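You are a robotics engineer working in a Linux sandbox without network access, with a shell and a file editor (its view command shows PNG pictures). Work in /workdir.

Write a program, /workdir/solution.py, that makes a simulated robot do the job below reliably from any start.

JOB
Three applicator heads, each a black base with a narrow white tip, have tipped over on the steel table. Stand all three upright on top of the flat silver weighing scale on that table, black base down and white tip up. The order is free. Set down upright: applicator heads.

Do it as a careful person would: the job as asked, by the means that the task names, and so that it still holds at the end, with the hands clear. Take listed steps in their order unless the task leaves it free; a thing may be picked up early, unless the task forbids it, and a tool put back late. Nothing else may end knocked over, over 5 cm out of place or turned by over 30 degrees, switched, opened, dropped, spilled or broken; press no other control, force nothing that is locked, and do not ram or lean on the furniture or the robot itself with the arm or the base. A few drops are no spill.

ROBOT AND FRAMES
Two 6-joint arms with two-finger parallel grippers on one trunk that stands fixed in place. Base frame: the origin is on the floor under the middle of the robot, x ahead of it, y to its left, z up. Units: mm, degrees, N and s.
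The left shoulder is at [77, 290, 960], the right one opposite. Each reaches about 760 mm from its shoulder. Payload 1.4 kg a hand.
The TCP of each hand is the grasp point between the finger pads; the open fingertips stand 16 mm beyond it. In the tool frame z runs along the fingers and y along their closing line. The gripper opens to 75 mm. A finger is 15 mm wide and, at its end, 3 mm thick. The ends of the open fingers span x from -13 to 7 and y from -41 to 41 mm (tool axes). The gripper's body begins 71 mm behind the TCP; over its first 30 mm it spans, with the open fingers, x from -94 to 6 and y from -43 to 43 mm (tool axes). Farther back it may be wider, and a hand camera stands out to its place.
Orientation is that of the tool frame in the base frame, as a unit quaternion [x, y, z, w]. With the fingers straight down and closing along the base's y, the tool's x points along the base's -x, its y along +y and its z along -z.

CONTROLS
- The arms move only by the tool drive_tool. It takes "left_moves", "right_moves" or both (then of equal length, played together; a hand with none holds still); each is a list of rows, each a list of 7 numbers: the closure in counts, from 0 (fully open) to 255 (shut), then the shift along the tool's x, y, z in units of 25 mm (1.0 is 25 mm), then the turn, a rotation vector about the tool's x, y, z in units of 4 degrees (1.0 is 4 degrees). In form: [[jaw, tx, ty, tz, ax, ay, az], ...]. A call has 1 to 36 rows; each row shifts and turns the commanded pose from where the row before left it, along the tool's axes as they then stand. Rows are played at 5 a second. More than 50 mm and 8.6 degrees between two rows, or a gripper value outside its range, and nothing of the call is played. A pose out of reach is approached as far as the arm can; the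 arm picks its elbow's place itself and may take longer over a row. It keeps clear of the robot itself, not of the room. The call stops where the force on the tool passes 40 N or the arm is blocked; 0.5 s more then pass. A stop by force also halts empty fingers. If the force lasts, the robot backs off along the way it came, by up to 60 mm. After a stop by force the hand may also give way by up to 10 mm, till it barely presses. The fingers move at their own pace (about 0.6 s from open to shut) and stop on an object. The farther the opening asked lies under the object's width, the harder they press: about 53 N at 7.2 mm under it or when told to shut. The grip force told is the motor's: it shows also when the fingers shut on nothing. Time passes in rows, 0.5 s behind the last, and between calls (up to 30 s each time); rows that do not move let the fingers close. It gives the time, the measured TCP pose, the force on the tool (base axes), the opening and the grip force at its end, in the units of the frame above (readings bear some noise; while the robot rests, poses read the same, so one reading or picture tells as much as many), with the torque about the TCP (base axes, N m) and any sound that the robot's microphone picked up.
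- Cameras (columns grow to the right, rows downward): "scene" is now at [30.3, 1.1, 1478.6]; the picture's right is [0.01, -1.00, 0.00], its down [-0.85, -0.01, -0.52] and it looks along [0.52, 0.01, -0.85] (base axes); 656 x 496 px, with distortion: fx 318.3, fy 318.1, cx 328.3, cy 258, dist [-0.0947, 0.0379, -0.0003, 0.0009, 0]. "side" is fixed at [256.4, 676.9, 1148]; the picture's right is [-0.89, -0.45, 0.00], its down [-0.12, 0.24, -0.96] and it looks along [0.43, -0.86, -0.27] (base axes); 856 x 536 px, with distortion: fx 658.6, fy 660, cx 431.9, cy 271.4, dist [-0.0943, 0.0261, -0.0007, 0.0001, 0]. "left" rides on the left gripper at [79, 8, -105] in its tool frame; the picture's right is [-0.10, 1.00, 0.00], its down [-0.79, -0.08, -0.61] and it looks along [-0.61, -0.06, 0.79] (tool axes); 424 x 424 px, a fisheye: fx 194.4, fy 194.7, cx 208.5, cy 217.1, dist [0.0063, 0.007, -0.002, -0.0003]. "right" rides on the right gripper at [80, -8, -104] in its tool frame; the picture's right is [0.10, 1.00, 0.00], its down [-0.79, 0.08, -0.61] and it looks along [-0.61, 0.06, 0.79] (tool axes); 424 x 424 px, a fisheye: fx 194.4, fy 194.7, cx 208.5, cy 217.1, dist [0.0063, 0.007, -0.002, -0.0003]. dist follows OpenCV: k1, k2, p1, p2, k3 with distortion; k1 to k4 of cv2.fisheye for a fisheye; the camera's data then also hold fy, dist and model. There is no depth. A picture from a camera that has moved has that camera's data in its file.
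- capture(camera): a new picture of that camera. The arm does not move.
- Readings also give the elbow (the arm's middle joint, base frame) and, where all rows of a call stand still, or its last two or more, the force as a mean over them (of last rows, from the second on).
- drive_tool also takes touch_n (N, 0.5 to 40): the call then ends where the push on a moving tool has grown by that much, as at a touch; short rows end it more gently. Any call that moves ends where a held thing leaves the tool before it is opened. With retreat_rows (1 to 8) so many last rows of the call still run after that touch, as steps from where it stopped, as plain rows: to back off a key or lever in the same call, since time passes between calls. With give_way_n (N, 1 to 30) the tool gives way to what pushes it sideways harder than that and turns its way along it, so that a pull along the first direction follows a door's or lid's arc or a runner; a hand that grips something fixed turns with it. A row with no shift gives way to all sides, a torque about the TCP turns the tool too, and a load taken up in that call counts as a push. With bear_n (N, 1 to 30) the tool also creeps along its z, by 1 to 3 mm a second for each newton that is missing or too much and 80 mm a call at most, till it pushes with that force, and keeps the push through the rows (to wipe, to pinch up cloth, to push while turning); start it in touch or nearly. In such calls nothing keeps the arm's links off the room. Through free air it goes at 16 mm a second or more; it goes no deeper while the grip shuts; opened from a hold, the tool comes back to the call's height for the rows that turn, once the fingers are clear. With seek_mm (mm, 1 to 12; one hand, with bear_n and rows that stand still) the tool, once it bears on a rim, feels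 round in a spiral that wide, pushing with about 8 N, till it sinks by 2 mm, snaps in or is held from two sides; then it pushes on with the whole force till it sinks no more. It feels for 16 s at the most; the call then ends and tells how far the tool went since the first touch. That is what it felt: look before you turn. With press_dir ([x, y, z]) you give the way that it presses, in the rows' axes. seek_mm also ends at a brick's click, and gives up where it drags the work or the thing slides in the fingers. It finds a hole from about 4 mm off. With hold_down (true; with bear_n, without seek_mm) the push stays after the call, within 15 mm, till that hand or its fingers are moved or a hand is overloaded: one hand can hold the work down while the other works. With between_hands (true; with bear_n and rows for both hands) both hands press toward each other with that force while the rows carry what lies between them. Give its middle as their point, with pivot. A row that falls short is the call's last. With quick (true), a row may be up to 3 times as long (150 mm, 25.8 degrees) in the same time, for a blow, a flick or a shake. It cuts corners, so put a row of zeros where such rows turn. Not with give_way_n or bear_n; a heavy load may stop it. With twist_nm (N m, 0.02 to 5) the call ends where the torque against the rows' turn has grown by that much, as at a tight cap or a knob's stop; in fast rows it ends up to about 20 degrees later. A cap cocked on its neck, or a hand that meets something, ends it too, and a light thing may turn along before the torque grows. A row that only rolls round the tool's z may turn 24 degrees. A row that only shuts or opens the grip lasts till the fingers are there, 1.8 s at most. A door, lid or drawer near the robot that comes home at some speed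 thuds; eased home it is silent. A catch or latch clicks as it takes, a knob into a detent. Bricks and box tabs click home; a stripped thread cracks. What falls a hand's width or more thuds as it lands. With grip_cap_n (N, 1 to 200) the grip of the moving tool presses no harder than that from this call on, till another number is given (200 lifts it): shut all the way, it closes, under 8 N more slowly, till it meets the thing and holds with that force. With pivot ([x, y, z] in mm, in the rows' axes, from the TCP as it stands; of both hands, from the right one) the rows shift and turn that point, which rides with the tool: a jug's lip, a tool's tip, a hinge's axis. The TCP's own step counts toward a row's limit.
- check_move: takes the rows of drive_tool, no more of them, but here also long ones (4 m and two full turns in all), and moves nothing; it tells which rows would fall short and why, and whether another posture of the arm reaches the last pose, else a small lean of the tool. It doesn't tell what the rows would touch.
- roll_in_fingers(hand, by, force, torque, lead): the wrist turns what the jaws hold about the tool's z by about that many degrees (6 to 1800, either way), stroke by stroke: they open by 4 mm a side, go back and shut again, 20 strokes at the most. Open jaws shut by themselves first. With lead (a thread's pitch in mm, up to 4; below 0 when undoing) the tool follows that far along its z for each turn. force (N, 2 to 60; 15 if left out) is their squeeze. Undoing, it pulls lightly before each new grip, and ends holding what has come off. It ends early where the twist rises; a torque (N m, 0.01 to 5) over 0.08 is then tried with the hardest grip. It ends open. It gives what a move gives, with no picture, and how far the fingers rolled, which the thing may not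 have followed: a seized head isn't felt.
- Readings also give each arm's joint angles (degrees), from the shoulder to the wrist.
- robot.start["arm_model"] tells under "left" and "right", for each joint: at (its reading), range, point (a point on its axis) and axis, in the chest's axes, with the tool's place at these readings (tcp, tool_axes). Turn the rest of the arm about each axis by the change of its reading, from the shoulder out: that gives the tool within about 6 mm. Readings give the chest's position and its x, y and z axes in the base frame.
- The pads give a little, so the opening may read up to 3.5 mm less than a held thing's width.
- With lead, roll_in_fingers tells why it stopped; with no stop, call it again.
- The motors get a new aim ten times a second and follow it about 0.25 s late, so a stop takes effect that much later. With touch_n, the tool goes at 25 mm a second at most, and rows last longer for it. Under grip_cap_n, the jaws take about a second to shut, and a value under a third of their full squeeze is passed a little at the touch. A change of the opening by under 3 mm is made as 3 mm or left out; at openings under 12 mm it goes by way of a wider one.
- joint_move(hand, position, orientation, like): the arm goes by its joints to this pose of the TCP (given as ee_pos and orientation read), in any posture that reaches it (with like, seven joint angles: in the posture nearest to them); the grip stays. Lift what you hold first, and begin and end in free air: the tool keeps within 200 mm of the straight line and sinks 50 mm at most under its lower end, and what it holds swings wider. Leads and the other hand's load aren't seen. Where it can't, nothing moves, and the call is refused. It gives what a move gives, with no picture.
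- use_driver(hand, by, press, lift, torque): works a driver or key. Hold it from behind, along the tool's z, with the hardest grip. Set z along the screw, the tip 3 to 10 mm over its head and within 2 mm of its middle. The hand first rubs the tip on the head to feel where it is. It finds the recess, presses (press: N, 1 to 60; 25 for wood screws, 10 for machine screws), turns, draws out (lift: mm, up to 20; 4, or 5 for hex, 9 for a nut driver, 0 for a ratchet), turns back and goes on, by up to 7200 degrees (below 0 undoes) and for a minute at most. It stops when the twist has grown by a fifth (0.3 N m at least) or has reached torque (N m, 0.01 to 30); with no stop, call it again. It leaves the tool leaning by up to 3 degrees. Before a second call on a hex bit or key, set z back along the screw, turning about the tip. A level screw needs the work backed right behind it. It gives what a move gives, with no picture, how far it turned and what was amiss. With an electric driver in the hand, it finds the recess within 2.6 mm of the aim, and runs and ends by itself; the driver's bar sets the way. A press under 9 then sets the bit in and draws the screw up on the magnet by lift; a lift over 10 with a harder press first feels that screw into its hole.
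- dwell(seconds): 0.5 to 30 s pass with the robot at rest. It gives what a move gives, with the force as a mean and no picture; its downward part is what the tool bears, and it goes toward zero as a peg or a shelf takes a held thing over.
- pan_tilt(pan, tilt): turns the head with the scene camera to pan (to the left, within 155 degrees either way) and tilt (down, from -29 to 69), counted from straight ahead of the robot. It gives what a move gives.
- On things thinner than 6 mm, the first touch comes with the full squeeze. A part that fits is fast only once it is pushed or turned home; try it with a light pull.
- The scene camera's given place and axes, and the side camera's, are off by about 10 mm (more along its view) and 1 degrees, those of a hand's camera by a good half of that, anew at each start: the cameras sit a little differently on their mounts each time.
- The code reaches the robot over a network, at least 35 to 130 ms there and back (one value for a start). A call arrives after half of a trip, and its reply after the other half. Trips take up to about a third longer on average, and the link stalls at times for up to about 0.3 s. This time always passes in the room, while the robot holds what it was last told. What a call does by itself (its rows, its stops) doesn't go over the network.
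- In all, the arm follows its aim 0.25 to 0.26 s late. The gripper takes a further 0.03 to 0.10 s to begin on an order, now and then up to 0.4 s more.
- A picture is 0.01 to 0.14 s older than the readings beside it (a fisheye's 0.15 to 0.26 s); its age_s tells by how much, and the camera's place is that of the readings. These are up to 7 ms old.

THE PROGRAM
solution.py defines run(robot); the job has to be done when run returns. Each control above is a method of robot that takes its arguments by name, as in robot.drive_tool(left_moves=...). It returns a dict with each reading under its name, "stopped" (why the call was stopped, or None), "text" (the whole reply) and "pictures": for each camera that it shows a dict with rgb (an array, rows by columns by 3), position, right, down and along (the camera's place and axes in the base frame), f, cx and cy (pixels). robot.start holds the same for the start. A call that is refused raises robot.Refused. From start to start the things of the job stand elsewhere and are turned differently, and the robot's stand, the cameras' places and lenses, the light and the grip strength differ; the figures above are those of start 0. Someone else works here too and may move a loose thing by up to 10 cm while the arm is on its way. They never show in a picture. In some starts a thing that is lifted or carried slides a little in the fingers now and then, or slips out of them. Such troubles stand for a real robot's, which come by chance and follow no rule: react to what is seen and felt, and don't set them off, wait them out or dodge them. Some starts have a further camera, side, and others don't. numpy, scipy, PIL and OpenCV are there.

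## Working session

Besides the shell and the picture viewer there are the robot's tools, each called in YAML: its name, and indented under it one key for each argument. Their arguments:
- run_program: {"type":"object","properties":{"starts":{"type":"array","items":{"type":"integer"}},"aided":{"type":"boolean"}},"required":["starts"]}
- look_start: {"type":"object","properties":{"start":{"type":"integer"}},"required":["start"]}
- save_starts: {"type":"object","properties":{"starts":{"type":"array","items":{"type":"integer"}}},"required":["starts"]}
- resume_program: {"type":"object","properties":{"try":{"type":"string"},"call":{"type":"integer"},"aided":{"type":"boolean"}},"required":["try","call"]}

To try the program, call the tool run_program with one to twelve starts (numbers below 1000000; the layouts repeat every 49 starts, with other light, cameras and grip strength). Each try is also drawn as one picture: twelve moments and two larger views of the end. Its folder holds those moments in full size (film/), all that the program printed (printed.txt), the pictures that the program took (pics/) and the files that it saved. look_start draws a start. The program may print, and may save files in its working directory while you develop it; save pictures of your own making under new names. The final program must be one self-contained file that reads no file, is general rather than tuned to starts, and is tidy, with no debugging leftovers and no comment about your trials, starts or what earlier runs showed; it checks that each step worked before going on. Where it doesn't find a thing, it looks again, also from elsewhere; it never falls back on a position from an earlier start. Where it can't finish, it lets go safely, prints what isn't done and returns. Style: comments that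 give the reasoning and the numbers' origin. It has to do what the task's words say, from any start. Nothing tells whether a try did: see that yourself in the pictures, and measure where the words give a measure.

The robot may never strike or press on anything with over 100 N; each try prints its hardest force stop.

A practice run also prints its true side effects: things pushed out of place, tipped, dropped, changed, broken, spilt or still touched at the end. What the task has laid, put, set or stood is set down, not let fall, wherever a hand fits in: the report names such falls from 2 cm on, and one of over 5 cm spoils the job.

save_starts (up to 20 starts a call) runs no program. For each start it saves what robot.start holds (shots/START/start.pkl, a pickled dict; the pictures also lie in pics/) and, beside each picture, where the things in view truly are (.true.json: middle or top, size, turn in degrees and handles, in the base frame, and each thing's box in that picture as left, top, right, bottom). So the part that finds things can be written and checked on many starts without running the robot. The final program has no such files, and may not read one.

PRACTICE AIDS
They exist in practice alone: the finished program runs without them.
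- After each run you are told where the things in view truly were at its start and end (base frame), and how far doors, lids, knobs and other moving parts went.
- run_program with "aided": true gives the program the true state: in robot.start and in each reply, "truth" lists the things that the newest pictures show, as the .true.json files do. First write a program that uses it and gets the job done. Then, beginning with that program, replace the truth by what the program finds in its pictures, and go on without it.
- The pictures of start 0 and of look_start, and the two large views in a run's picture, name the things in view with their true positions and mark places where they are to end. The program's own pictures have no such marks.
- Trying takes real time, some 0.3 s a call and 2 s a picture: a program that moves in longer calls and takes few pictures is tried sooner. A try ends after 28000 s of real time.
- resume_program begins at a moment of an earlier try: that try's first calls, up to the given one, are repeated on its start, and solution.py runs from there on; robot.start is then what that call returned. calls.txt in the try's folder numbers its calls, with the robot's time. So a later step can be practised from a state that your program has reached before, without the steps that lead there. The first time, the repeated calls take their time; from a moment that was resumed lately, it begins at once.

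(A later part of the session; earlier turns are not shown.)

```bash
cd /workdir; cat src/e_job.py
```

```text
# ------------------------------------------------------------------- the job

# (kind, snug), from the move that takes a head farthest and leaves the most to spare
MOVES = [(kind, snug) for snug in (False, True) for kind in ("stand", "fetch", "drag")]
CLEAR_VIEW = 0.66       # in clear view the scale scores over 0.8, and other places under 0.6


class Job:
    def __init__(self, robot):
        self.robot = robot
        self.arms = {hand: Arm(robot, hand) for hand in SIDE}
        self.offsets = {}       # for each arm: where it finds a thing, less where the scene camera does
        self.gaze = None
        self.survey = None
        self.stood = []         # (spot, leeway) of heads that a hand camera has seen standing
        self.attempts = []      # (head, hand, move); one that worked left the head lying otherwise
        self.put_back = None    # the hand's pose where it took what it holds

    def offset(self, hand):
        """The level part is mostly the scene camera's error, so the other arm's is a fair first guess."""
        return self.offsets.get(hand, next(iter(self.offsets.values()), np.zeros(3)) * [1, 1, 0])

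    def planner(self, hand, seen, snug=False):
        return Planner(hand, self.survey, self.offset(hand), seen, snug)

    def plan(self, move, hand, seen, head):
        kind, snug = move
        return getattr(self.planner(hand, seen, snug), kind)(head)

    def ground(self, arm, without=None):
        """The map for swings, with 18 mm to spare for the arm's lag."""
        return Ground(self.survey, self.offset(arm.hand), 18, without)

    def tried(self, head, hand, move):
        return sum(head.is_like(before) and (hand, move) == (by, made) for before, by, made in self.attempts)

    # Looking

    def scene_view(self, gaze=None):
        if gaze and gaze != self.gaze:
            self.robot.pan_tilt(pan=gaze[0], tilt=gaze[1])
            self.gaze = gaze
        return View(self.robot.capture(camera="scene")["pictures"]["scene"])

    def park(self, arm):
        """Hand up and out to the side, clear of the table and of the scene camera's view."""
        p, R = np.array([300.0, 430.0 * SIDE[arm.hand], 970.0]), tool(20 * SIDE[arm.hand], 20)
        arm.set_jaw(0)      # shut fingers hide the least from the hand camera
        if self.survey:
            arm.travel(p, R, self.ground(arm))
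        else:
            arm.line(p, R, 40)

    def take_survey(self):
        """Find scale and heads. Where one is missing, look again with the head turned, at last with the hands."""
        survey = None
        for gaze in ((0, 48), (15, 52), (-15, 44), (0, 48)):
            view = self.scene_view(gaze)
            score, scale = find_scale(view)
            if score > CLEAR_VIEW:
                edge = find_front_edge(view)
                heads, stood = self.heads_in(view, scale, edge)
                done = [head for head in stood if scale.carries(head.spot)]
                survey = Survey(scale, edge, find_clutter(view, scale, edge, heads), heads, done)
                if len(heads) == HEADS:
                    break
        if not survey:
            raise Setback("the scale is not in view")
        self.survey, self.stood = survey, [(head.spot, 8) for head in stood]
        for arm in self.arms.values():
            if len(survey.heads) < HEADS and not self.to_do():
                self.search(arm)

    def heads_in(self, view, scale, edge):
        """All heads in a scene picture, and those that a hand camera saw standing and that haven't stirred.

        From afar, a head that lies with its tip away looks much like one that stands, and
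        two that stand in line look like one that lies, so the scene camera only confirms.
        """
        clear, faint = [], []
        for spot, leeway in self.stood:
            score, head = match_head(view, Head(spot, 0.0, "base"), leeway - 2, 90)
            if score > 0.7 and norm(head.spot - spot) < leeway:
                view.hide(head.place(HEAD_POINTS), 1)
                clear.append(head)
            elif score > 0.5 and norm(head.spot - spot) < leeway:
                faint.append(head)
        # One by the rim, or seen edge-on, shows only faintly. It counts unless something fits better.
        heads = clear + find_heads(view, scale, edge)
        heads = (heads + [head for head in faint if head.is_apart(heads, 30)])[:HEADS]
        return heads, [head for head in clear + faint if head in heads]

    def search(self, arm):
        """Add to the survey what a hand camera finds from two places over the table's front."""
        survey = self.survey
        for y in (30, 170):
            self.go_to_look(arm, np.array([survey.edge + 110, y * SIDE[arm.hand], TABLE + 35]))
            view = arm.view().moved(np.eye(3), -self.offset(arm.hand))
            for head in find_heads(view, survey.scale, survey.edge):
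                near = norm(head.spot - view.p) < 400       # beyond that its distance is a guess
                if near and len(survey.heads) < HEADS and head.is_apart(survey.heads, 45):
                    survey.heads.append(head)
        self.park(arm)

    def note_standing(self, arm, head, seen):
        """Enter a head that stands on the platter in the survey; a hand's view of it is good to 25 mm."""
        head = head.shifted(-self.offset(arm.hand))
        head.spot[2] = SCALE_TOP
        self.survey.heads[self.survey.heads.index(seen)] = head
        self.stood.append((head.spot, 25))

    def go_to_look(self, arm, spot):
        """Put the hand short of a spot and beside it, so that both cameras see it."""
        p = spot + [-55, 85 * SIDE[arm.hand], 80]
        poses = [tool(bearing(arm.hand, p), tilt) for tilt in range(20, 56, 5)]
        R = next((R for R in poses if inverse(arm.hand, p, R)[1] < 495), poses[-1])
        arm.travel(p, R, self.ground(arm))

    def inspect(self, arm, seen):
        """Measure a surveyed head in the arm's frame, and with it the two frames' offset."""
        spot = seen.spot + self.offset(arm.hand)
        self.go_to_look(arm, spot)
        radius = 24 if arm.hand in self.offsets else 48
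        score, head = identify_head(arm.view(), spot, radius)
        if score < 0.6 or norm(head.spot - spot) > radius + 24:
            raise Setback("the hand camera does not find the head")
        # The offset holds only if nobody has moved the head since the survey.
        view = self.scene_view()
        if match_head(view, seen, 6, 0)[0] > 0.7:
            if head.standing == seen.standing:
                self.offsets[arm.hand] = head.spot - seen.spot
        elif self.tried(seen, arm.hand, "look") < 2:
            raise Setback("the head has been moved")
        self.follow_scale(view)
        return head

    def follow_scale(self, view):
        """Follow the scale if someone has moved it; False if it seems to have, but too much is hidden."""
        scale = self.survey.scale
        stay = find_scale(view, scale.middle, 6, scale.heading)[0]
        score, scale = find_scale(view, scale.middle, 130)
        if score > max(stay + 0.08, CLEAR_VIEW):
            self.survey.scale = scale
        return not stay + 0.08 < score <= CLEAR_VIEW

    # Moves

    def come_down(self, arm, head, grip, ground, height):
        """Bring the hand to a height over its pose at a head, looking and correcting on the way."""
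        arm.set_jaw(grip.opening)
        p, R = grip.pose(head)
        arm.travel(p + 50 * UP, R, ground)
        best = 0
        for attempt in range(7):
            view = arm.view()
            rests = [head.rest] if attempt or head.standing else ["flat", "side"]   # plainest from above
            score, found = best_rest(view, [replace(head, rest=rest) for rest in rests], 15 if attempt else 24, 15)
            if score < 0.55:
                raise Setback("the head is not where it was")
            head, best = corrected(head, found, view, faint=score < best - 0.12), max(best, score)
            # At a joint's limit, a skewed grip only turns the head, but one out of level rolls it over.
            poses = [grip.pose(replace(head, heading=head.heading + skew)) for skew in (0, 4, -4)]
            poses = [pose for pose in poses if arm.reaches(*pose)]
            if not poses:
                raise Setback("the head is out of reach that way")
            p, R = poses[0]
            miss = arm.p - p
            # Shutting centres the head along the closing line; across it the pads are narrow.
            across = np.cross(R[:, 1], UP)
            off = max(abs(dot(miss, across)) / 2.5, abs(dot(miss, np.cross(across, UP))) / 4) / (1 + attempt / 8)
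            # A hand that is tilted a little more than it reads meets the table some millimetres early.
            if off < 1 and miss[2] < height + 3 + attempt:
                return head
            if miss[2] < 12:        # fingertips on the table would stick: hop
                arm.line(arm.p + 10 * UP, R)
            if miss[2] > 35 or off > 2:
                arm.line(p + max(22, height) * UP, R)
            else:
                arm.line(p + (height + 7) * UP, R)
                arm.line(p + (height - 2) * UP, R, 5, learn=False)
        raise Setback("the fingers do not get into place")

    def pick(self, arm, head, grip, ground):
        """Take a head and lift it a little higher than the scale, which someone may push into its way."""
        head = self.come_down(arm, head, grip, ground, 0)
        self.put_back = arm.p, arm.R
        arm.grip(0)
        load = Load(head, arm.p, arm.R)
        self.check_grip(arm, load)
        arm.line(arm.p + 26 * UP, arm.R)
        self.check_grip(arm, load)
        return load

    def check_grip(self, arm, load):
        """The pads give by up to 3.5 mm, and the neck is 3 mm slimmer than the ring."""
        if not -6.5 < arm.opening - np.ptp(load.points()[:, 1]) < 4:
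            raise Setback(f"the head is not in the fingers as it should be (opening {arm.opening:.0f} mm)")

    def look_at_load(self, arm, load):
        """Measure a head in the fingers, where it may have slid or tipped.

        A fit that takes the ring out from between the pads has caught on something behind it.
        """
        score, head = match_head(arm.tool_view().moved(load.R, load.p), load.head, 9, 0, pitch=10)
        now = replace(load, head=head)
        slid = now.points(8 * UP) - load.points(8 * UP)
        return now if score > 0.7 and norm(slid[::2]) < 6 else load

    def let_go(self, arm):
        """Open by 10 mm a side and draw the fingers back and up."""
        arm.grip(min(arm.opening + 20, 75))
        self.put_back = None
        arm.line(arm.p + 45 * UP - 30 * arm.R[:, 2], arm.R, 14)

    def stand(self, arm, seen, head, grip):
        later_hands = [self.hands_for(other)[0] for other in self.to_do() if other is not seen]

        def plan(load):
            found = self.planner(arm.hand, seen).set_up(load, later_hands)
            if not found:
                raise Setback("no free spot on the scale is in reach")
            return found

        def carry():
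            """In this posture the hand can be 20 mm lower than it reads, so it stays well above."""
            spot, p, R = plan(load)
            arm.travel(p + 34 * UP, R, self.ground(arm, seen), load.points())
            self.check_grip(arm, load)
            return spot, p, R

        plan(grip.load(head))
        load = self.pick(arm, head, grip, self.ground(arm, seen))
        self.follow_scale(self.scene_view())
        carry()
        if not self.follow_scale(self.scene_view()):       # get the hand out of the way and see
            arm.travel(load.p + 26 * UP, load.R, self.ground(arm, seen), load.points())
            self.follow_scale(self.scene_view())
            carry()
        load = self.look_at_load(arm, load)
        spot, p, R = carry()
        if not arm.touch_down(p, R, 24, 26):
            raise Setback("the scale is not under the head")
        self.check_grip(arm, load)
        spot = spot + arm.p - p
        self.let_go(arm)
        score, stood = identify_head(arm.view(), spot, 21)
        if score < 0.55 or not stood.standing:
            raise Setback("the head was not seen to stay upright")
        self.note_standing(arm, stood, seen)

    def fetch(self, arm, seen, head, grip, goal):
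        load = self.pick(arm, head, grip, self.ground(arm, seen))
        for _ in range(3):
            # The close look has corrected the head's place, and so the goal's.
            p, R = grip.pose(Head(goal.spot + load.head.spot - head.spot, goal.heading, load.head.rest))
            arm.travel(p + 28 * UP, R, self.ground(arm, seen), load.points())
            self.check_grip(arm, load)
            scale = self.survey.scale
            self.follow_scale(self.scene_view())
            if self.survey.scale is scale:
                break
            plans = (self.planner(arm.hand, seen, snug).fetch(head, grip) for snug in (False, True))
            goal = next(filter(None, plans), (grip, head))[1]
        if not arm.touch_down(p, R, 14, 28):
            raise Setback("the table is not under the head")
        self.let_go(arm)

    def drag(self, arm, seen, head, grip, way):
        p, R = grip.pose(self.come_down(arm, head, grip, self.ground(arm, seen), 20))
        pressed = p - 15 * UP       # about 5 N; and if the finger misses, it just meets the table
        arm.line(pressed, R, 6, learn=False)
        arm.line(pressed + way, R, 9, learn=False, start=pressed)
        arm.line(p + way + 45 * UP, R, 14, start=pressed + way)

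    def advance(self, arm, seen):
        """Look at a head and make the best move; one that has failed twice here comes last."""
        self.attempts.append((seen, arm.hand, "look"))
        head = self.inspect(arm, seen)
        if head.standing and self.survey.scale.carries(head.spot - self.offset(arm.hand)):
            return self.note_standing(arm, head, seen)
        for move in sorted(MOVES, key=lambda move: self.tried(seen, arm.hand, move) // 2):
            self.attempts.append((seen, arm.hand, move))
            plan = self.plan(move, arm.hand, seen, head)
            if plan:
                return getattr(self, move[0])(arm, seen, head, *plan)
        raise Setback("this arm has no way to move the head")

    def recover(self, arm):
        """Set down whatever is still held where it was taken, and get the fingers clear."""
        if self.put_back and arm.opening > 2:
            p, R = self.put_back
            if norm(arm.p - p) > 25:
                arm.travel(p + 28 * UP, R, self.ground(arm), np.array([[0, 0, 25.0]]))
            if norm(arm.p - p) > 8:
                arm.touch_down(p, R, 18, 28)
            self.let_go(arm)
        else:
            self.put_back = None
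            arm.line(arm.p + 50 * UP, arm.R)

    # What to do next

    def hands_for(self, head):
        """Both hands, that of the head's side first."""
        return ("left", "right") if head.spot[1] > 30 else ("right", "left")

    def to_do(self):
        """One in the way on the platter goes first; then, side by side, the nearer before the farther."""
        return sorted((head for head in self.survey.heads if head not in self.survey.done),
                      key=lambda head: (head.spot[2] < SCALE_TOP - 9, self.hands_for(head)[0] == "left", head.spot[0]))

    def choose(self):
        """The next head and the arm that has the best move for it, or None if all has been tried."""
        for patience in (2, 4):
            for head in self.to_do():
                hands = [hand for hand in self.hands_for(head) if self.tried(head, hand, "look") < 2 * patience]
                for move in MOVES:
                    for hand in hands:
                        if (self.tried(head, hand, move) < patience
                                and self.plan(move, hand, head, head.shifted(self.offset(hand)))):
                            return self.arms[hand], head
                # Seen from close by, there may be a way after all, or nothing left to do.
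                if hands and self.tried(head, hands[0], "look") < patience / 2:
                    return self.arms[hands[0]], head
        return None

    def safely(self, action, *arguments):
        """Carry out an action; False if it did not work out."""
        try:
            action(*arguments)
            return True
        except (Setback, self.robot.Refused) as setback:
            print(f"Setback: {setback}.")
            return False

    def insist(self, action, arm):
        """A stop, such as that for a lost load, can end the next call too: try three times."""
        return any(self.safely(action, arm) for _ in range(3))

    def work(self):
        for arm in self.arms.values():
            self.insist(self.park, arm)
        for _ in range(40):     # three moves a head are the most that a smooth run needs
            choice = self.safely(self.take_survey) and self.choose()
            if not choice:
                return
            arm, head = choice
            if not self.safely(self.advance, arm, head) and not self.insist(self.recover, arm):
                self.insist(self.let_go, arm)
            self.insist(self.park, arm)
        self.safely(self.take_survey)


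def run(robot):
    job = Job(robot)
    job.work()
    done = len(job.survey.done) if job.survey else 0
    if done == HEADS:
        print("All three heads stand upright on the scale.")
    else:
        print(f"Not done: {HEADS - done} of the {HEADS} heads could not be stood upright on the scale.")
```

```bash
cd /workdir; cat src/c_plan.py src/z_debug.py
```

```text
# ------------------------------------------------------------------ planning

class Ground:
    """Heights of all that is on the table, widened by a margin, in one arm's frame."""

    def __init__(self, survey, offset, margin, without=None):
        z = np.where(MAP_POINTS[..., 0] > survey.edge - 15, TABLE, 0).astype(np.float32)
        z[survey.clutter] = TABLE + 20          # the things within reach are flatter than this
        z[MAP_X > survey.edge + BACK_ROW] = TABLE + 100
        z[footprint(survey.scale.corners()) > 0] = SCALE_TOP
        button = survey.scale.place(BUTTON + 16 * level(np.arange(0, 360, 30))[:, :2])
        z[footprint(button) > 0] = SCALE_TOP + 15       # 3 mm high, but it must not be touched
        for head in survey.heads:
            if head is not without:
                points = head.place(HEAD_POINTS)
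                z = np.maximum(z, footprint(points) * np.float32(points[:, 2].max()))
        self.z, self.offset = cv2.dilate(z, disc(margin)), offset

    def gap(self, points):
        points = points - self.offset
        column, row = np.moveaxis(np.clip(cells(points), 0, [len(MAP_Y) - 1, len(MAP_X) - 1]), -1, 0)
        return points[..., 2] - self.z[row, column]

    def clearance(self, p, R, points, sway=0.07):
        """Least gap under points that ride with the tool.

        The hand may be tilted by 4 degrees (0.07) more than is known, so parts far
        from the fingertips need a gap of their own.
        """
        lever = np.maximum(norm(points[:, ::2] - [0, 16]) - 30, 0)
        return (self.gap(p[..., None, :] + points @ np.swapaxes(R, -1, -2)) - sway * lever).min(-1)


@dataclass
class Grip:
    """A pose of the hand at a head, in level axes that have x along the head's heading."""
    p: np.ndarray
    R: np.ndarray
    opening: float
    cost: float = 0.0

    def pose(self, head):
        """The closing line follows the head's lean; the tilt stays, as the reach depends on it."""
        lean, closing = np.array([-head.lean[1], head.lean[0], 0]), self.R[:, 1]
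        turn = about(2, head.heading) @ rot(lean - dot(lean, closing) * closing)
        lift = 5 * (head.rest == "side")    # the ring's middle is that much higher than when flat
        return head.spot + turn @ self.p + lift * UP, turn @ self.R

    def load(self, head):
        return Load(head, *self.pose(head))


@dataclass
class Load:
    """A head in the fingers, as it lay before a hand at this pose."""
    head: Head
    p: np.ndarray
    R: np.ndarray

    def points(self, points=HEAD_POINTS[::8]):
        """Points of the head's own frame in tool axes."""
        return (self.head.place(points) - self.p) @ self.R

    def upright(self):
        """The tool's tilt at which the head stands plumb."""
        axis = self.points(UP) - self.points(0 * UP)
        return np.degrees(np.arctan2(-axis[0], -axis[2]))


def width_grip(turn, tilt, along, cost, lift=0.0, opening=56):
    """Across the base: the pads' middle line crosses the base's widest level at along."""
    R = tool(turn, tilt)
    height = lift - min((R @ TIP_STRAIGHT)[2], (R @ TIP_FIN)[2])
    slide = (9 - height) / R[2, 2]
    p = along * level(0) - slide * R[:, 2]
    return Grip(np.r_[p[:2], height], R, opening, cost)


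def length_grip(turn, tilt):
    """End to end. The tip's end is 3.4 mm over the table, so its finger goes 6 degrees lower."""
    R = about(1, 6) @ tool(turn, tilt)
    short = 7 - tilt / 14       # the middle of what a tilted pad offers at that height
    p = -short * level(turn) + 2.7 * UP - R @ TIP_STRAIGHT
    return Grip(p, R, 60, 6 + (tilt / 13) ** 2)


# To stand a head up, the tilts at taking and at setting down must add up to about 99
# degrees. The fins' roots allow 35 for the first. Along -12 the pads cover the ring
# but end 1 mm short of the base's face, so that the base, and not a finger, lands first.
STAND_GRIPS = [width_grip(skew, -tilt, -12, abs(skew) + 35 - tilt + (56 - opening) / 3, opening=opening)
               for opening in (56, 48) for tilt in (35, 32) for skew in (0, 4, -4, 8, -8)]
UPRIGHT_GRIPS = [width_grip(turn + skew, tilt, 0, abs(skew) + 0.1 * abs(tilt - 50), lift=3)
                 for turn in (0, 180) for skew in (0, 10, -10, 20, -20) for tilt in (50, 45, 35, 20)]
FETCH_GRIPS = ([width_grip(turn + skew, tilt, -14, 0.4 * abs(skew) + 0.05 * abs(tilt))
                for turn in (0, 180) for skew in (0, 10, -10) for tilt in (-25, -10, 5, 20, 30, 40)]
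               + [length_grip(turn, tilt) for turn in (90, -90) for tilt in (0, 10, 15, 20, 25, 30, 34)])


class Planner:
    """Finds the hand poses for one arm that are in reach and clear of all else.

    A closer look shifts a head by some millimetres, so plans leave that much to spare
    in reach, joint range and room. A snug planner, the last resort, leaves next to none.
    """

    def __init__(self, hand, survey, offset, without=None, snug=False):
        self.hand, self.survey, self.offset, self.snug = hand, survey, offset, snug
        self.tight, self.wide = (Ground(survey, offset, margin, without) for margin in (2 if snug else 6, 16))
        self.table = TABLE + offset[2]
        self.edge = survey.edge + offset[0]

    def strain(self, p, R, hand=None, stretch=False):
        """A cost that rises near the arm's limits and is infinite beyond them."""
        q, span = inverse(hand or self.hand, p, R)
        room = np.minimum(q - JOINT_MIN, JOINT_MAX - q).min(-1)
        cost = 0.25 * np.maximum(span - 470, 0) + 0.6 * np.maximum(18 - room, 0)
        spare = np.minimum(MAX_SPAN - span, 1.5 * room)
        return np.where(spare > (3 if stretch or self.snug else 9), cost, np.inf)

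    def cost(self, p, R, points, sway=0.07, **limits):
        """Strain of poses, plus a cost for close quarters; infinite where something is hit."""
        cost = self.strain(p, R, **limits)
        ok = np.isfinite(cost)
        for ground, penalty in ((self.tight, np.inf), (self.wide, 5)):
            cost[ok] += np.where(ground.clearance(p[ok], R[ok], points, sway) < -1, penalty, 0)
        return cost

    def grip_cost(self, grip, spots, headings):
        p, R = grip.pose(Head(np.atleast_2d(spots), np.atleast_1d(headings)))
        # Over the table's rounded edge a fingertip sinks below the top, and catches as it shuts.
        inside = (p + 16 * R[..., 2] - grip.opening / 2 * np.abs(R[..., 1]))[:, 0] - self.edge
        return (grip.cost + self.cost(p, R, hand_points(grip.opening)) + np.maximum(20 - inside, 0)
                + np.where((inside > 6) | self.snug, 0, np.inf))

    def stand(self, head):
        """The best grip from which a head can be set upright, or None."""
        grips = UPRIGHT_GRIPS if head.standing else STAND_GRIPS
        costs = [self.grip_cost(grip, head.spot, head.heading)[0] for grip in grips]
        return (grips[np.argmin(costs)],) if np.isfinite(min(costs)) else None

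    def fetch(self, head, held_by=None):
        """A grip, and another place and heading on the table at which the head can be stood up.

        Failing that, one from which a second grip can take it to such a place.
        """
        taking = [(self.grip_cost(grip, head.spot, head.heading)[0], grip) for grip in FETCH_GRIPS]
        taking = [(0, held_by)] if held_by else [(cost, grip) for cost, grip in taking if np.isfinite(cost)]
        if head.standing or not taking:
            return None
        axes = (self.edge + np.arange(28, 150, 11.0), SIDE[self.hand] * np.arange(-40, 420, 12.0),
                np.arange(0, 360, 7.5))
        x, y, headings = grid(*axes)
        spots = np.c_[x, y, np.full(len(x), self.table)]
        outline = Head(np.zeros(3), -90.0).place(HEAD_POINTS[::16])
        lying = spots[:, None] + outline @ about(2, -90 - headings)
        lodging = np.where(self.wide.gap(lying).min(1) > -2, 0, np.inf)
        lodging += 0.3 * np.maximum(self.edge + 75 - x, 0)      # what slips by the edge may fall off
        lodging[(norm(spots - head.spot) < 20) & (np.abs(wrap(headings - head.heading)) < 20)] = np.inf

        def costs(grip, wanted):
            cost, ok = np.full(len(x), np.inf), np.isfinite(wanted)
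            cost[ok] = self.grip_cost(grip, spots[ok], headings[ok])
            return cost

        def best_move(onward):
            # A head lands up to a grid step off its goal, so the neighbours should do as well.
            stuck = uniform_filter(np.isinf(onward).reshape([len(axis) for axis in axes]) * 1.0, 3,
                                   mode=("nearest", "nearest", "wrap")).ravel()
            value = onward + 25 * stuck + lodging + 0.02 * norm(spots - head.spot)
            value[np.argsort(value)[1500:]] = np.inf
            totals = np.array([cost + value + 0.5 * (costs(grip, value) - grip.cost) for cost, grip in taking])
            k, i = np.unravel_index(totals.argmin(), totals.shape)
            return (taking[k][1], Head(spots[i], headings[i])) if np.isfinite(totals[k, i]) else None

        standing = costs(STAND_GRIPS[0], lodging)
        plan = best_move(standing)
        if not plan:
            plan = best_move(np.min([costs(grip, lodging) + (costs(grip, standing) + standing + lodging).min()
                                     for grip in FETCH_GRIPS], 0))
        return plan

    def drag(self, head):
        """A pose for the shut fingers on top of a head, and the way to draw it in; or None.

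        Rolled on its side, the hand can lean far enough to reach 100 mm beyond a good pinch.
        The fingertip passes the head's crest by 14 mm, so that it hooks the far slope.
        """
        front = max(self.edge + 60, 565)        # every grip reaches this far
        veers = [0, 12, -12, 24, -24] + [50, -50, 80, -80] * self.snug      # sideways, to free a hemmed-in head
        turn, tilt, roll, veer, end = grid(np.arange(-60, 61, 10), [42, 48, 54, 57, 60, 63, 66], [85, -85],
                                           veers, front + np.array([-12, 0, 25]))
        azimuth = bearing(self.hand, head.spot) + turn
        back = -level(azimuth + veer)
        length = np.clip((head.spot[0] - end) / np.maximum(-back[:, 0], 0.3), 35, 200)
        inset, start = self.survey.scale.inset, head.spot - self.offset
        if inset(start) > 0:        # a head that has toppled on the platter stays on it
            steps = np.arange(0, 200, 5.0)[:, None]
            length = np.minimum(length, (steps * (inset(start + steps[..., None] * back) > 28)).max(0))
        way = length[:, None] * back
        R = tool(azimuth, tilt, roll)
        # Were the fingertip to slide off, it would come down 10 mm lower.
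        past, drop = (8, 3) if self.snug else (14, 10)
        p = head.spot - 5 * level(head.heading) - past * back + 13 * UP - R @ [0, 0, 16]
        cost = (0.4 * tilt + 0.25 * np.abs(veer) + 0.05 * np.abs(wrap(2 * (azimuth - head.heading + 90)))
                + 0.03 * length + 0.1 * np.abs(head.spot[0] + way[:, 0] - front)
                + 3 * (dot(R[..., 0], level(head.heading)) > 0))     # the straight edge belongs at the base
        cost[(length < (20 if self.snug else 45)) | (head.spot[0] + way[:, 0] < self.edge + 40)] = np.inf
        outline, hand_cost = head.place(HEAD_POINTS[::8]), np.zeros(len(cost))
        for f in np.linspace(0, 1, 7):
            ok = np.isfinite(cost + hand_cost)
            here = self.cost(p[ok] + f * way[ok] - drop * UP, R[ok], hand_points(0), stretch=True)
            blocked = (self.tight.gap(outline + f * way[ok, None]).min(1) < -2) & (f > 0)
            hand_cost[ok] = np.maximum(hand_cost[ok], np.where(blocked, np.inf, here))
        # Fingers must fit round it afterwards.
        halo = head.spot + 32 * level(np.arange(0, 360, 30))
        cost += hand_cost + 10 * (self.wide.gap(halo + way[:, None]).min(1) < -2)
        i, undo = cost.argmin(), about(2, -head.heading)
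        return (Grip(undo @ (p[i] - head.spot), undo @ R[i], 0), way[i]) if np.isfinite(cost[i]) else None

    def stands(self, hand, load):
        """For each spot on the platter the best pose that sets a held head upright there."""
        scale = self.survey.scale
        local = np.c_[tuple(grid(np.arange(-80, 81, 10.0), np.arange(-55, 56, 10.0)))]
        spots = scale.place(local[norm(local - BUTTON) > 48]) + self.offset
        i, turn, lean = grid(np.arange(len(spots)), [0, 15, -15, 30, -30], [3, 6, 9, 12])
        lean = lean - 6 * load.head.standing
        azimuth = bearing(hand, spots[i]) + turn
        R = tool(azimuth, load.upright() - lean)
        held = load.points(np.vstack([np.zeros(3), RING[::2]]))
        p = spots[i] - R @ held[0]
        p[:, 2] = spots[i, 2] - (R[:, 2] @ held.T).min(1)
        inset = scale.inset(spots[i] - self.offset)
        # The hand's tilt isn't measured here, so the camera keeps more room under it.
        cost = (self.cost(p, R, np.vstack([hand_points(50)[::-2], held[::4]]), 0.11, hand=hand)
                + 0.7 * np.abs(lean) + 0.06 * np.abs(turn) + np.maximum(55 - inset, 0) ** 2 / 30
                + 6 * (scale.local(spots[i] - self.offset)[:, 0] > 55))      # leave the display free
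        best = cost.reshape(len(spots), -1).argmin(1) + np.arange(len(spots)) * (len(i) // len(spots))
        best = best[np.isfinite(cost[best])]
        return cost[best], spots[i[best]], azimuth[best], p[best], R[best]

    def set_up(self, load, later_hands):
        """Where to stand this head so that the hands which follow have room too.

        Returns the spot and the hand's pose, or None.
        """
        mine = self.stands(self.hand, load)
        if not len(mine[0]):
            return None
        later = [self.stands(hand, STAND_GRIPS[0].load(Head(np.zeros(3), 0.0))) for hand in later_hands]
        options = [mine] + [option for option in later if len(option[0])]
        index = np.ix_(*[np.arange(len(option[0])) for option in options])

        def crowding(standing, spots, azimuths):
            """Cost of a head that stands near the fingers' way to a spot (they span +-30 mm)."""
            ahead, aside = dot(standing - spots, level(azimuths)), dot(standing - spots, level(azimuths + 90))
            room = np.hypot(np.maximum(ahead - 8, 0), np.maximum(np.abs(aside) - np.clip(30 - ahead / 3, 30, 50), 0))
            return np.maximum(55 - room, 0) ** 2 / 30 + 200 * (room < 26)

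        total = 0
        for j, (cost, spots, azimuths, _, _) in enumerate(options):
            before = [other.spot + self.offset for other in self.survey.done]
            before += [options[k][1][index[k]] for k in range(j)]
            total = total + cost[index[j]] + sum(crowding(at, spots[index[j]], azimuths[index[j]]) for at in before)
        best = np.unravel_index(total.argmin(), total.shape)[0]
        return [mine[column][best] for column in (1, 3, 4)]




# ---- development logging
import pickle as _pk, time as _time
np.set_printoptions(precision=1, suppress=True, linewidth=220)
_S = dict(t=0, truth=None, snaps=[], n=0, setbacks=0)
_MAX_SETBACKS = 12
def _truth():
    return [(t['centre'], t['yaw'], t['tilt']) for t in _S['truth'] or [] if t['name'] == 'applicator head']
class _Robot:
    def __init__(s, robot): s._r = robot; s.start = robot.start; s.Refused = robot.Refused
    def __getattr__(s, name):
        f = getattr(s._r, name)
        def call(**kw):
            r = f(**kw); _S['n'] += 1
            _S['t'] = r.get('t', _S['t'])
            if r.get('pictures'): _S['truth'] = r.get('truth')
            if r.get('stopped'): _log('   STOP', r['stopped'])
            _snd = [l for l in r.get('text', '').split('\n') if 'sound' in l.lower() or 'heard' in l.lower()]
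            if _snd: _log('   SOUND', _snd)
            _S['last'] = r
            return r
        return call
_print = print
_F = open('log.txt', 'w')
def _log(*a): _print(f"[{_S['n']:3d} {_S['t']:5.0f}]", *a, file=_F, flush=True)
def print(*a): _log(*a); _print(_S['n'], *a)
def _h(h): return f"{h.spot} h{wrap(h.heading):.0f}{' STANDING' if h.standing else ' SIDE' if h.rest == 'side' else ''}"
def _wrap(owner, name, after=None, before=None):
    f = getattr(owner, name) if owner else globals()[name]
    def g(*a, **k):
        if before: before(*a, **k)
        r = f(*a, **k)
        if after: after(r, *a, **k)
        return r
    setattr(owner, name, g) if owner else globals().__setitem__(name, g)
def _moved(r, s, p, R, *a, **k):
    _log('     err', s.p - p, rotvec(s.R @ R.T), 'at', s.p, f'D{inverse(s.hand, s.p, s.R)[1]:.0f} w{s.opening:.1f}', 'F', np.array(_S['last'][s.hand + '_contact_force']))
_wrap(Arm, 'line', _moved); _wrap(Arm, 'travel', _moved)
_wrap(Arm, 'grip', lambda r, s, w: _log('   grip', round(w), '->', s.opening))
_wrap(Arm, 'touch_down', lambda r, s, p, *a: _log('   touch', r, s.p - p))
def _view(r, s):
    _S['snaps'].append(dict(n=_S['n'], hand=s.hand, p=s.p, R=s.R, w=s.opening, mount=(s.mount.p, s.mount.R), truth=_S['truth'], fits=[]))
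_wrap(Arm, 'tool_view', _view)
def _fit(r, view, guess, *a, **k):
    if view.fisheye:
        h = r[1]
        _S['snaps'][-1]['fits'].append(dict(score=r[0], head=(h.spot, h.heading, h.rest, h.lean), guess=(guess.spot, guess.heading, guess.rest), cam=(view.p, view.R)))
        _pk.dump(_S['snaps'], open('snaps.pkl', 'wb'))
        _log(f'   fit {r[0]:.2f}', _h(h), 'd', h.spot - guess.spot, 'lean', np.array(h.lean), _truth() or '')
_wrap(None, 'match_head', _fit)
_wrap(None, 'find_scale', lambda r, view, *a: _log(f"   scale {a[1:2]} {r[0]:.2f}", r[1].middle[:2], f'{wrap(r[1].heading):.0f}'))
_wrap(Job, 'take_survey', lambda r, s: s.survey and _log('SURVEY edge', s.survey.edge, [_h(h) + ' DONE' * (h in s.survey.done) for h in s.survey.heads], _truth() or ''))
_wrap(Job, 'inspect', lambda r, s, arm, seen: _log('  inspected', arm.hand, _h(r), 'offset', s.offset(arm.hand)))
def _g(g): return f"o{g.opening} tilt{np.degrees(np.arccos(-g.R[2, 2])):.0f} cost{g.cost:.0f}"
_wrap(Job, 'stand', before=lambda s, arm, seen, h, g: _log('STAND', arm.hand, _g(g)))
_wrap(Job, 'fetch', before=lambda s, arm, seen, h, g, goal: _log('FETCH', arm.hand, _g(g), '->', _h(goal)))
_wrap(Job, 'drag', before=lambda s, arm, seen, h, g, way: _log('DRAG', arm.hand, _g(g), way))
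_wrap(Job, 'come_down', lambda r, s, arm, h, g, *a: _log('  in place, miss', (arm.p - g.pose(r)[0]) @ about(2, r.heading)))
_wrap(Planner, 'set_up', lambda r, s, load, *a: r and _log('  spot', r[0], f'az{np.degrees(np.arctan2(r[2][1, 2], r[2][0, 2])):.0f} tilt{np.degrees(np.arccos(-r[2][2, 2])):.0f} of {load.upright():.0f} inset{s.survey.scale.inset(r[0] - s.offset):.0f}'))
def _count(*a): _S['setbacks'] += 1
_wrap(Job, 'recover', before=_count)
_choose = Job.choose
Job.choose = lambda s: _choose(s) if _S['setbacks'] < _MAX_SETBACKS else None
_run = run
def run(robot):
    _run(_Robot(robot))
    _log('end')
```

```bash
cd /workdir; cat src/b_vision.py
```

```text
# -------------------------------------------------------------------- vision

class View:
    """A picture with its camera's lens and pose."""

    def __init__(self, picture):
        self.p = np.array(picture["position"], float)
        u, _, v = np.linalg.svd(np.c_[picture["right"], picture["down"], picture["along"]])
        self.R = u @ v
        self.f = np.array([picture["f"], picture["fy"]])
        self.c = np.array([picture["cx"], picture["cy"]])
        self.k = picture["dist"]
        self.fisheye = picture["model"] == "fisheye"
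        self.rgb = np.ascontiguousarray(picture["rgb"])
        self.grey = cv2.GaussianBlur(self.rgb.astype(np.float32).mean(2), (0, 0), 0.7)
        self.hidden = np.zeros(self.grey.shape, np.uint8)

    def moved(self, R, shift):
        """The same picture with the camera turned by R about the origin, then shifted."""
        view = copy.copy(self)
        view.p, view.R = R @ self.p + shift, R @ self.R
        return view

    def project(self, points):
        X, k = (points - self.p) @ self.R, self.k
        if self.fisheye:
            r = norm(X[..., :2]) + 1e-9
            t = np.arctan2(r, X[..., 2])
            gain = t * np.polyval([k[3], k[2], k[1], k[0], 1], t * t) / r
            return X[..., :2] * gain[..., None] * self.f + self.c
        x, y = X[..., 0] / X[..., 2], X[..., 1] / X[..., 2]
        r2 = x * x + y * y
        gain = np.polyval([k[4], k[1], k[0], 1], r2)
        return np.stack([x * gain + 2 * k[2] * x * y + k[3] * (r2 + 2 * x * x),
                         y * gain + 2 * k[3] * x * y + k[2] * (r2 + 2 * y * y)], -1) * self.f + self.c

    def sample(self, uv):
        return map_coordinates(self.grey, [uv[..., 1], uv[..., 0]], order=1, mode="nearest")

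    def visible(self, uv):
        return map_coordinates(self.hidden, [uv[..., 1], uv[..., 0]], order=0, cval=1) == 0

    def hide(self, points, rim):
        """Mask the convex hull of points, and a rim of so many pixels."""
        hull = cv2.convexHull(np.round(self.project(points)).astype(np.int32))
        cv2.fillConvexPoly(self.hidden, hull, 1)
        cv2.polylines(self.hidden, [hull], True, 1, 2 * rim + 1)

    def hide_hand(self, opening):
        """Mask the fingers and the gripper's body; the view must be in tool axes."""
        root = np.array([(x, opening / 2 + y, -58) for x in (7, -94) for y in (0, 23)])
        for side in (1, -1):
            self.hide(np.vstack([finger_outline(side, opening), root * [1, side, 1]]), 2)
        self.hide(np.c_[tuple(grid([6, -94], [-43, 0, 43], [-58, -150]))], 2)

    def contrast(self, uv, step):
        """Relative rise in brightness across points, from -step to +step."""
        after, before = self.sample(uv + step), self.sample(uv - step)
        return (after - before) / (after + before + 30)     # 30 keeps noise down in the dark

    def edges(self, uv, normal, polarity, reach):
        """Offset and contrast of the nearest strong edge along each normal.

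        Polarity is 1 for brighter outside, -1 for darker and 0 for either.
        """
        s = np.arange(-reach, reach + 0.01, 0.25)
        at = uv[:, None] + s[:, None] * normal[:, None]
        after, before = self.sample(at + normal[:, None]), self.sample(at - normal[:, None])
        rise = np.where(polarity[:, None] == 0, np.abs(after - before), (after - before) * polarity[:, None])
        best = np.argmax(rise * np.exp(-0.5 * (s / reach) ** 2), 1)
        near = np.abs(s - s[best][:, None]) <= 1.3
        peak = (rise * near).max(1)
        weight = (np.maximum(rise - 0.6 * peak[:, None], 0) + 1e-9) * near
        strength = peak / ((after + before)[np.arange(len(uv)), best] + 30)
        return (weight * s).sum(1) / weight.sum(1), strength * self.visible(uv)


def fit_edges(view, x, sigma, outline, pixels, reaches):
    """Gauss-Newton fit of parameters x, with a prior of zero +- sigma, to a picture's edges.

    outline(x) gives model points, normals and polarities; pixels(x, points) projects them.
    """
    for reach in reaches:
        points, normal, polarity = outline(x)
        uv = pixels(x, points)
        offset, strength = view.edges(uv, normal, polarity, reach)
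        # Faint and far-off edges count less; a clear one is good to about 0.6 px.
        weight = np.clip(strength / 0.12, 0, 1) / np.hypot(1, 3 * offset / reach) / 0.6
        J = np.stack([dot(pixels(x + 0.01 * e, points) - uv, normal) / 0.01 * weight
                      for e in np.eye(len(x))], 1)
        x = x + np.linalg.solve(J.T @ J + np.diag(sigma ** -2.0), J.T @ (offset * weight) - x / sigma ** 2)
    return x


def calibrate_mount(view, opening):
    """A hand camera's true pose in tool axes, from the outline of its own fingers.

    The given pose is off by some 5 mm an axis, more than a grip on a head allows.
    """
    points, tangents = [], []
    for side in (1, -1):
        line = finger_outline(side, opening)
        for a, b in zip(line, line[1:]):
            for f in np.linspace(0.15, 0.85, int(min(4, norm(b - a) / 1.5))):
                points.append(a + f * (b - a))
                tangents.append(side * (b - a) / norm(b - a))
    points, tangents = np.array(points), np.array(tangents)
    along = view.project(points + 0.1 * tangents) - view.project(points)
    normal = np.c_[-along[:, 1], along[:, 0]] / norm(along)[:, None]

    def mounted(x):
        return view.moved(rot(x[3:]), view.p - rot(x[3:]) @ view.p + x[:3])

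    shifts = np.c_[tuple(grid(*[np.arange(-18, 18.1, 1.5)] * 3))]
    score = np.clip(view.contrast(view.project(points - shifts[:, None]), 2 * normal), -0.15, 0.15)
    x = fit_edges(view, np.r_[shifts[score.mean(1).argmax()], 0, 0, 0], np.array([6, 6, 6, 0.5, 0.5, 0.5]),
                  lambda x: (points, normal, np.ones(len(points))),
                  lambda x, P: mounted(x).project(P), (4, 3, 2.5, 2, 2))
    return mounted(x)


def head_outline(view, head, spacing):
    """Points of a head's visible outline (own frame), with image normals and polarities."""
    hulls = []
    for part in (RING, NECK, WHITE_TIP):
        uv = view.project(head.place(part))
        order = cv2.convexHull(uv.astype(np.float32), returnPoints=False)[:, 0]
        side = np.roll(uv[order], -1, 0) - uv[order]
        length = norm(side) + 1e-9
        hulls.append((part[order], uv[order], side, length, np.c_[side[:, 1], -side[:, 0]] / length[:, None]))
    shoulder, beyond = head.place(np.array([[0, 0, 16.2], [0, 0, 17.2]]))
    tip_in_front = dot(view.p - shoulder, beyond - shoulder) > 0
    outline = []
    for k, (points, uv, side, length, normal) in enumerate(hulls):
        ends = np.cumsum(length)
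        s = np.arange(spacing / 2, ends[-1], spacing)
        i = np.searchsorted(ends, s)
        f = (1 - (ends[i] - s) / length[i])[:, None]
        outside = uv[i] + f * side[i] + 0.5 * spacing * normal[i]
        in_ring, in_neck, in_tip = (dot(outside[:, None] - h[1], h[4]).max(1) < 0 for h in hulls)
        if k < 2:
            # Black is darker than all else, also than the tip where that comes out behind it.
            keep, polarity = ~(in_ring | in_neck | in_tip & tip_in_front), np.ones(len(s))
        else:
            # In the hand's shadow the tip can be darker than the table, but never than the base.
            on_black = in_ring | in_neck
            keep, polarity = ~on_black | tip_in_front, -1.0 * (on_black | (not view.fisheye))
        at = points[i] + f * (np.roll(points, -1, 0) - points)[i]
        outline.append((at[keep], normal[i][keep], polarity[keep]))
    return [np.concatenate(column) for column in zip(*outline)]


def edge_values(view, uv, normal, polarity, step):
    """How well points lie on edges of the right kind: 1 at best, 0 on a blank."""
    rise = view.contrast(uv, step * normal)
    # Even a sharp edge between white tip and steel has under half the base's contrast.
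    return np.clip(np.where(polarity == 0, np.abs(rise), rise * polarity) / np.where(polarity > 0, 0.3, 0.12), -1, 1)


def likeness(view, uv, normal, polarity, step):
    """Mean edge value of a head's outline, with 60 % of the weight on the black base."""
    seen, black = view.visible(uv), polarity > 0
    value = edge_values(view, uv, normal, polarity, step) * seen
    # A part that is more than 40 % hidden can't earn its full share.
    return sum(share * value[..., part].sum(-1) / np.maximum(seen[..., part].sum(-1), 0.6 * part.sum() + 1e-9)
               for share, part in ((0.6, black), (0.4, ~black)))


def match_head(view, guess, radius, turn, pitch=2.0):
    """Best fit of the head model within radius and +- turn of a guess: (likeness, head).

    A hand camera is near enough to tell the height too, and a pitch of about that many degrees.
    """
    near = view.fisheye
    px_per_mm = view.f[0] / norm(guess.spot - view.p)
    step = max(1.3, 2.8 * px_per_mm)
    span = np.arange(-radius, radius + 0.1, 3.0)
    if near:        # steps along the line of sight hardly show, so they are coarse
        shifts = np.c_[tuple(grid(np.arange(-48, 49, 12.0), span, span))] @ np.linalg.svd([guess.spot - view.p])[2]
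    else:
        shifts = np.c_[tuple(grid(span, span, [0.0]))]
    shifts = shifts[(norm(shifts[:, :2]) <= radius + 1) & (np.abs(shifts[:, 2]) <= 6 + radius / 2)]

    def merit(score, shift, points):
        """Likeness beyond chance (0.3) times the outline's length, so that a base alone doesn't pass
        for a head seen end-on. The handicap for the shift keeps a neighbour from winning by a hair.
        """
        return (score - 0.3 - 0.12 * np.minimum(norm(shift) / 60, 1) ** 2) * len(points)

    def posed(x):
        return Head(guess.spot + x[:3], guess.heading + x[3], guess.rest, tuple(x[4:]))

    def outline(x):
        return head_outline(view, posed(x), max(0.7, 1.3 * px_per_mm))

    def pixels(x, points):
        return view.project(posed(x).place(points))

    starts = []
    for turned in np.arange(-turn, turn + 0.1, 15.0):
        head = posed(np.r_[0, 0, 0, turned, 0, 0])
        points, normal, polarity = head_outline(view, head, max(1.0, 3 * px_per_mm))
        uv = view.project(head.place(points) + shifts[:, None])
        merits = merit(likeness(view, uv, normal, polarity, step), shifts, points)
        starts.append((merits.max(), np.r_[shifts[merits.argmax()], turned, 0, 0]))
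    sigma = np.array([50, 50, 12, 200, pitch, 1] if near else [50, 50, 0.01, 200, 0.01, 0.01])
    fits = []
    for _, x in sorted(starts, key=lambda start: -start[0])[:4]:
        x = fit_edges(view, x, sigma, outline, pixels, (5, 4, 3, 3, 2, 2, 2) if near else (2, 1.5, 1.5, 1.5))
        points, normal, polarity = outline(x)
        score = likeness(view, pixels(x, points), normal, polarity, 1.3)
        fits.append((merit(score, x[:3], points), score, posed(x)))
    return max(fits, key=lambda fit: fit[0])[1:]


def best_rest(view, guesses, radius, turn):
    """Of guesses that rest in different ways, the fit that accounts for most of the picture's edges.

    Likeness alone won't do: a lying head seen end-on fits the base of a standing one.
    """
    def support(fit):
        points, normal, polarity = head_outline(view, fit[1], 1.0)
        uv = view.project(fit[1].place(points))
        chance = np.where(polarity > 0, 0.35, 0.15)     # what a fit finds on things that are no head
        total = ((edge_values(view, uv, normal, polarity, 1.3) - chance) * view.visible(uv)).sum()
        # A flat head can fit the narrow side about as well; one that lies so fits it a fifth better.
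        return total / (1.1 if fit[1].rest == "side" else 1)

    return max((match_head(view, guess, radius, min(turn, 90) if guess.standing else turn) for guess in guesses),
               key=support)


def identify_head(view, spot, radius):
    """The head near a spot, however it rests: (likeness, head). From afar the two ways to lie look alike."""
    rests = RESTS if view.fisheye else ("flat", "base")
    return best_rest(view, [Head(spot, 0.0, rest) for rest in rests], radius, 180)


def corrected(head, found, view, faint):
    """A known head, put right by as much of a new fit as that view can tell."""
    ring, beyond = found.place(np.outer([8, 9], UP))
    ray = (ring - view.p) / norm(ring - view.p)
    if faint:       # the tip is lost in the hand's shadow; the base alone tells direction, but not distance
        change = ring - head.place(8 * UP)
        return head.shifted(change - ray * dot(change, ray))
    if dot(ray, beyond - ring) > 0.87:      # within 30 degrees of end-on, the base hides tip and heading
        found = replace(found, heading=head.heading)
    return found.shifted(ring - found.place(8 * UP))


# The table as seen from above: rows run along x and columns along y.
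CELL = 2.0
MAP_X, MAP_Y = np.arange(340, 960, CELL), np.arange(-520, 560, CELL)
MAP_POINTS = np.stack(np.meshgrid(MAP_X, MAP_Y, [0.0], indexing="ij"), -1)[:, :, 0]


def cells(points):
    """Map cells of points, as (column, row)."""
    return np.round((points[..., 1::-1] - [MAP_Y[0], MAP_X[0]]) / CELL).astype(np.int32)


def disc(radius):
    return cv2.getStructuringElement(cv2.MORPH_ELLIPSE, (2 * int(radius / CELL) + 1,) * 2)


def top_view(view, height):
    """Log brightness of a level plane, so that differences don't depend on the light."""
    return np.log(view.sample(view.project(MAP_POINTS + height * UP)) + 10)


def greenness(view, height):
    uv = view.project(MAP_POINTS + height * UP).astype(np.float32)
    red, green, blue = cv2.split(np.log(cv2.remap(view.rgb, uv, None, cv2.INTER_LINEAR) + np.float32(10)))
    return cv2.blur(green - (red + blue) / 2, (3, 3))


def find_scale(view, centre=(660.0, 30.0), reach=260, heading=None):
    """Best place of the platter within reach of a centre, in a scene picture: (score, scale).

    The platter hardly differs from the steel, so four cues are summed: a rim that is
    brighter than the shade round it, a blank middle, the green display and the dark button.
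    """
    top = top_view(view, SCALE_TOP)
    green = greenness(view, SCALE_TOP)
    green = np.clip((green - cv2.blur(green, (41, 41))) / 0.04, -1, 1)
    steel = np.percentile(top[(MAP_X > 560) & (MAP_X < 820)][:, np.abs(MAP_Y) < 300], 70)
    blank = np.float32(np.abs(top - steel) < 0.4)
    spot = cv2.blur(cv2.morphologyEx(top, cv2.MORPH_BLACKHAT, disc(14)), (7, 7))
    layers = np.dstack([top, blank, green, np.clip(spot / 0.3, 0, 1)])
    length, width = np.round(SCALE_HALF / CELL).astype(int)
    centre, size = np.r_[centre[:2], SCALE_TOP], 2 * (length + 10 + int(reach / CELL))
    beyond = np.hypot(*(np.indices((size, size)) - size / 2)) * CELL > reach

    def at(image, along, across):
        return np.roll(image, (-round(along), -round(across)), (0, 1))

    def search(heading):
        axes = about(2, heading)[:2, :2]
        corner = (centre[:2] - [MAP_X[0], MAP_Y[0]]) / CELL - axes @ [size / 2, size / 2]
        top, blank, green, spot = cv2.split(cv2.warpAffine(
            layers, np.c_[axes[::-1, ::-1], corner[::-1]], (size, size),
            flags=cv2.INTER_LINEAR | cv2.WARP_INVERSE_MAP, borderMode=cv2.BORDER_REPLICATE))
        rim = 0
        for turn, half, side in ((np.asarray, length, width), (np.transpose, width, length)):
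            smooth, clear = cv2.blur(turn(top), (11, 1)), turn(blank)
            step = np.tanh((at(smooth, -2, 0) - at(smooth, 2, 0)) / 0.06)
            for s in (1, -1):       # each side without its round corners
                line = cv2.blur(s * step * at(clear, -3 * s, 0), (2 * side - 17, 1))
                rim = rim + turn(at(line, s * half, 0)) / 4
        score = (0.55 * rim + 0.15 * cv2.blur(blank, (2 * width - 5, 2 * length - 5))
                 + 0.15 * at(cv2.blur(green, (23, 9)), BUTTON[0] / CELL, 0) + 0.15 * at(spot, *BUTTON / CELL))
        score[beyond] = -1
        cell = np.array(np.unravel_index(score.argmax(), score.shape)) - size / 2
        return score.max(), Scale(centre + np.r_[axes @ cell * CELL, 0], heading)

    def best(headings):
        return max(map(search, headings), key=lambda found: found[0])

    if heading is None:
        heading = best(np.arange(0, 360, 4.0))[1].heading
    return best(heading + np.arange(-3, 3.1))


def find_front_edge(view):
    """x of the table's front edge, where the green of the floor, mirrored in its apron, ends."""
    green = np.median(greenness(view, TABLE)[:, np.abs(MAP_Y) < 400], axis=1)
    green = (green - np.median(green[(MAP_X > 640) & (MAP_X < 800)])) * (MAP_X < 640)
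    return MAP_X[np.flatnonzero(green > 0.4 * green.max())[-1]] + 3 * CELL    # the edge is rounded


def find_heads(view, scale, edge):
    """Fit the model at each small dark patch on the table that isn't masked; the best fits come first."""
    dark = cv2.morphologyEx(top_view(view, TABLE + 10), cv2.MORPH_BLACKHAT, disc(22))
    dark *= view.visible(view.project(MAP_POINTS + (TABLE + 10) * UP))
    dark = cv2.GaussianBlur(dark, (0, 0), 2) * ((MAP_X > edge - 30) & (MAP_X < edge + BACK_ROW))[:, None]
    peaks = np.argwhere((dark == cv2.dilate(dark, disc(12))) & (dark > 0.4))
    fits = []
    for i, j in sorted(peaks, key=lambda ij: -dark[tuple(ij)])[:20]:
        ray = MAP_POINTS[i, j] + (TABLE + 10) * UP - view.p
        on_scale, on_table = (view.p + ray * (floor + 10 - view.p[2]) / ray[2] - 10 * UP
                              for floor in (SCALE_TOP, TABLE))
        spot = on_scale if scale.inset(on_scale) > 0 else on_table
        score, head = identify_head(view, spot, 21)
        if abs(head.spot[2] - spot[2]) < 45:    # a hand's unknown tilt makes up to 35 mm at this range
            if view.fisheye:
                head.spot[2] = SCALE_TOP if scale.inset(head.spot) > 0 else TABLE
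            fits.append((score, head))
    heads = []
    for score, head in sorted(fits, key=lambda fit: -fit[0]):
        # Heads score over 0.8; the button and dark corners under 0.65, or close by up to 0.78.
        if score > (0.78 if view.fisheye else 0.7) and head.is_apart(heads, 25):
            heads.append(head)
    return heads


def footprint(points):
    """Map mask of the convex hull of points."""
    mask = np.zeros(MAP_POINTS.shape[:2], np.uint8)
    return cv2.fillConvexPoly(mask, cv2.convexHull(cells(points)), 1)


def find_clutter(view, scale, edge, heads):
    """Map mask of whatever else lies on the table: bare steel has no edges."""
    top = cv2.GaussianBlur(top_view(view, TABLE + 7), (0, 0), 1.2)
    busy = (np.hypot(*np.gradient(top)) > 0.03) & (np.abs(MAP_Y) < 450)
    busy[(MAP_X < edge + 16) | (MAP_X > edge + BACK_ROW)] = False
    for points in [scale.corners()] + [head.place(HEAD_POINTS) for head in heads]:
        smear = view.p + (points - view.p) * (TABLE + 7 - view.p[2]) / (points[:, 2:] - view.p[2])
        busy &= cv2.dilate(footprint(np.vstack([points, smear])), disc(22)) == 0
    clutter = np.zeros(busy.shape, np.uint8)
    for patch in cv2.findContours(busy.astype(np.uint8), cv2.RETR_EXTERNAL, cv2.CHAIN_APPROX_SIMPLE)[0]:
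        if cv2.contourArea(patch) > 40:
            cv2.fillConvexPoly(clutter, cv2.convexHull(patch), 1)
    return clutter > 0


@dataclass
class Survey:
    """The table as the scene camera sees it, which is 10 to 35 mm off as a whole."""
    scale: Scale
    edge: float
    clutter: np.ndarray
    heads: list
    done: list      # those of the heads that a hand camera has seen standing on the platter
```

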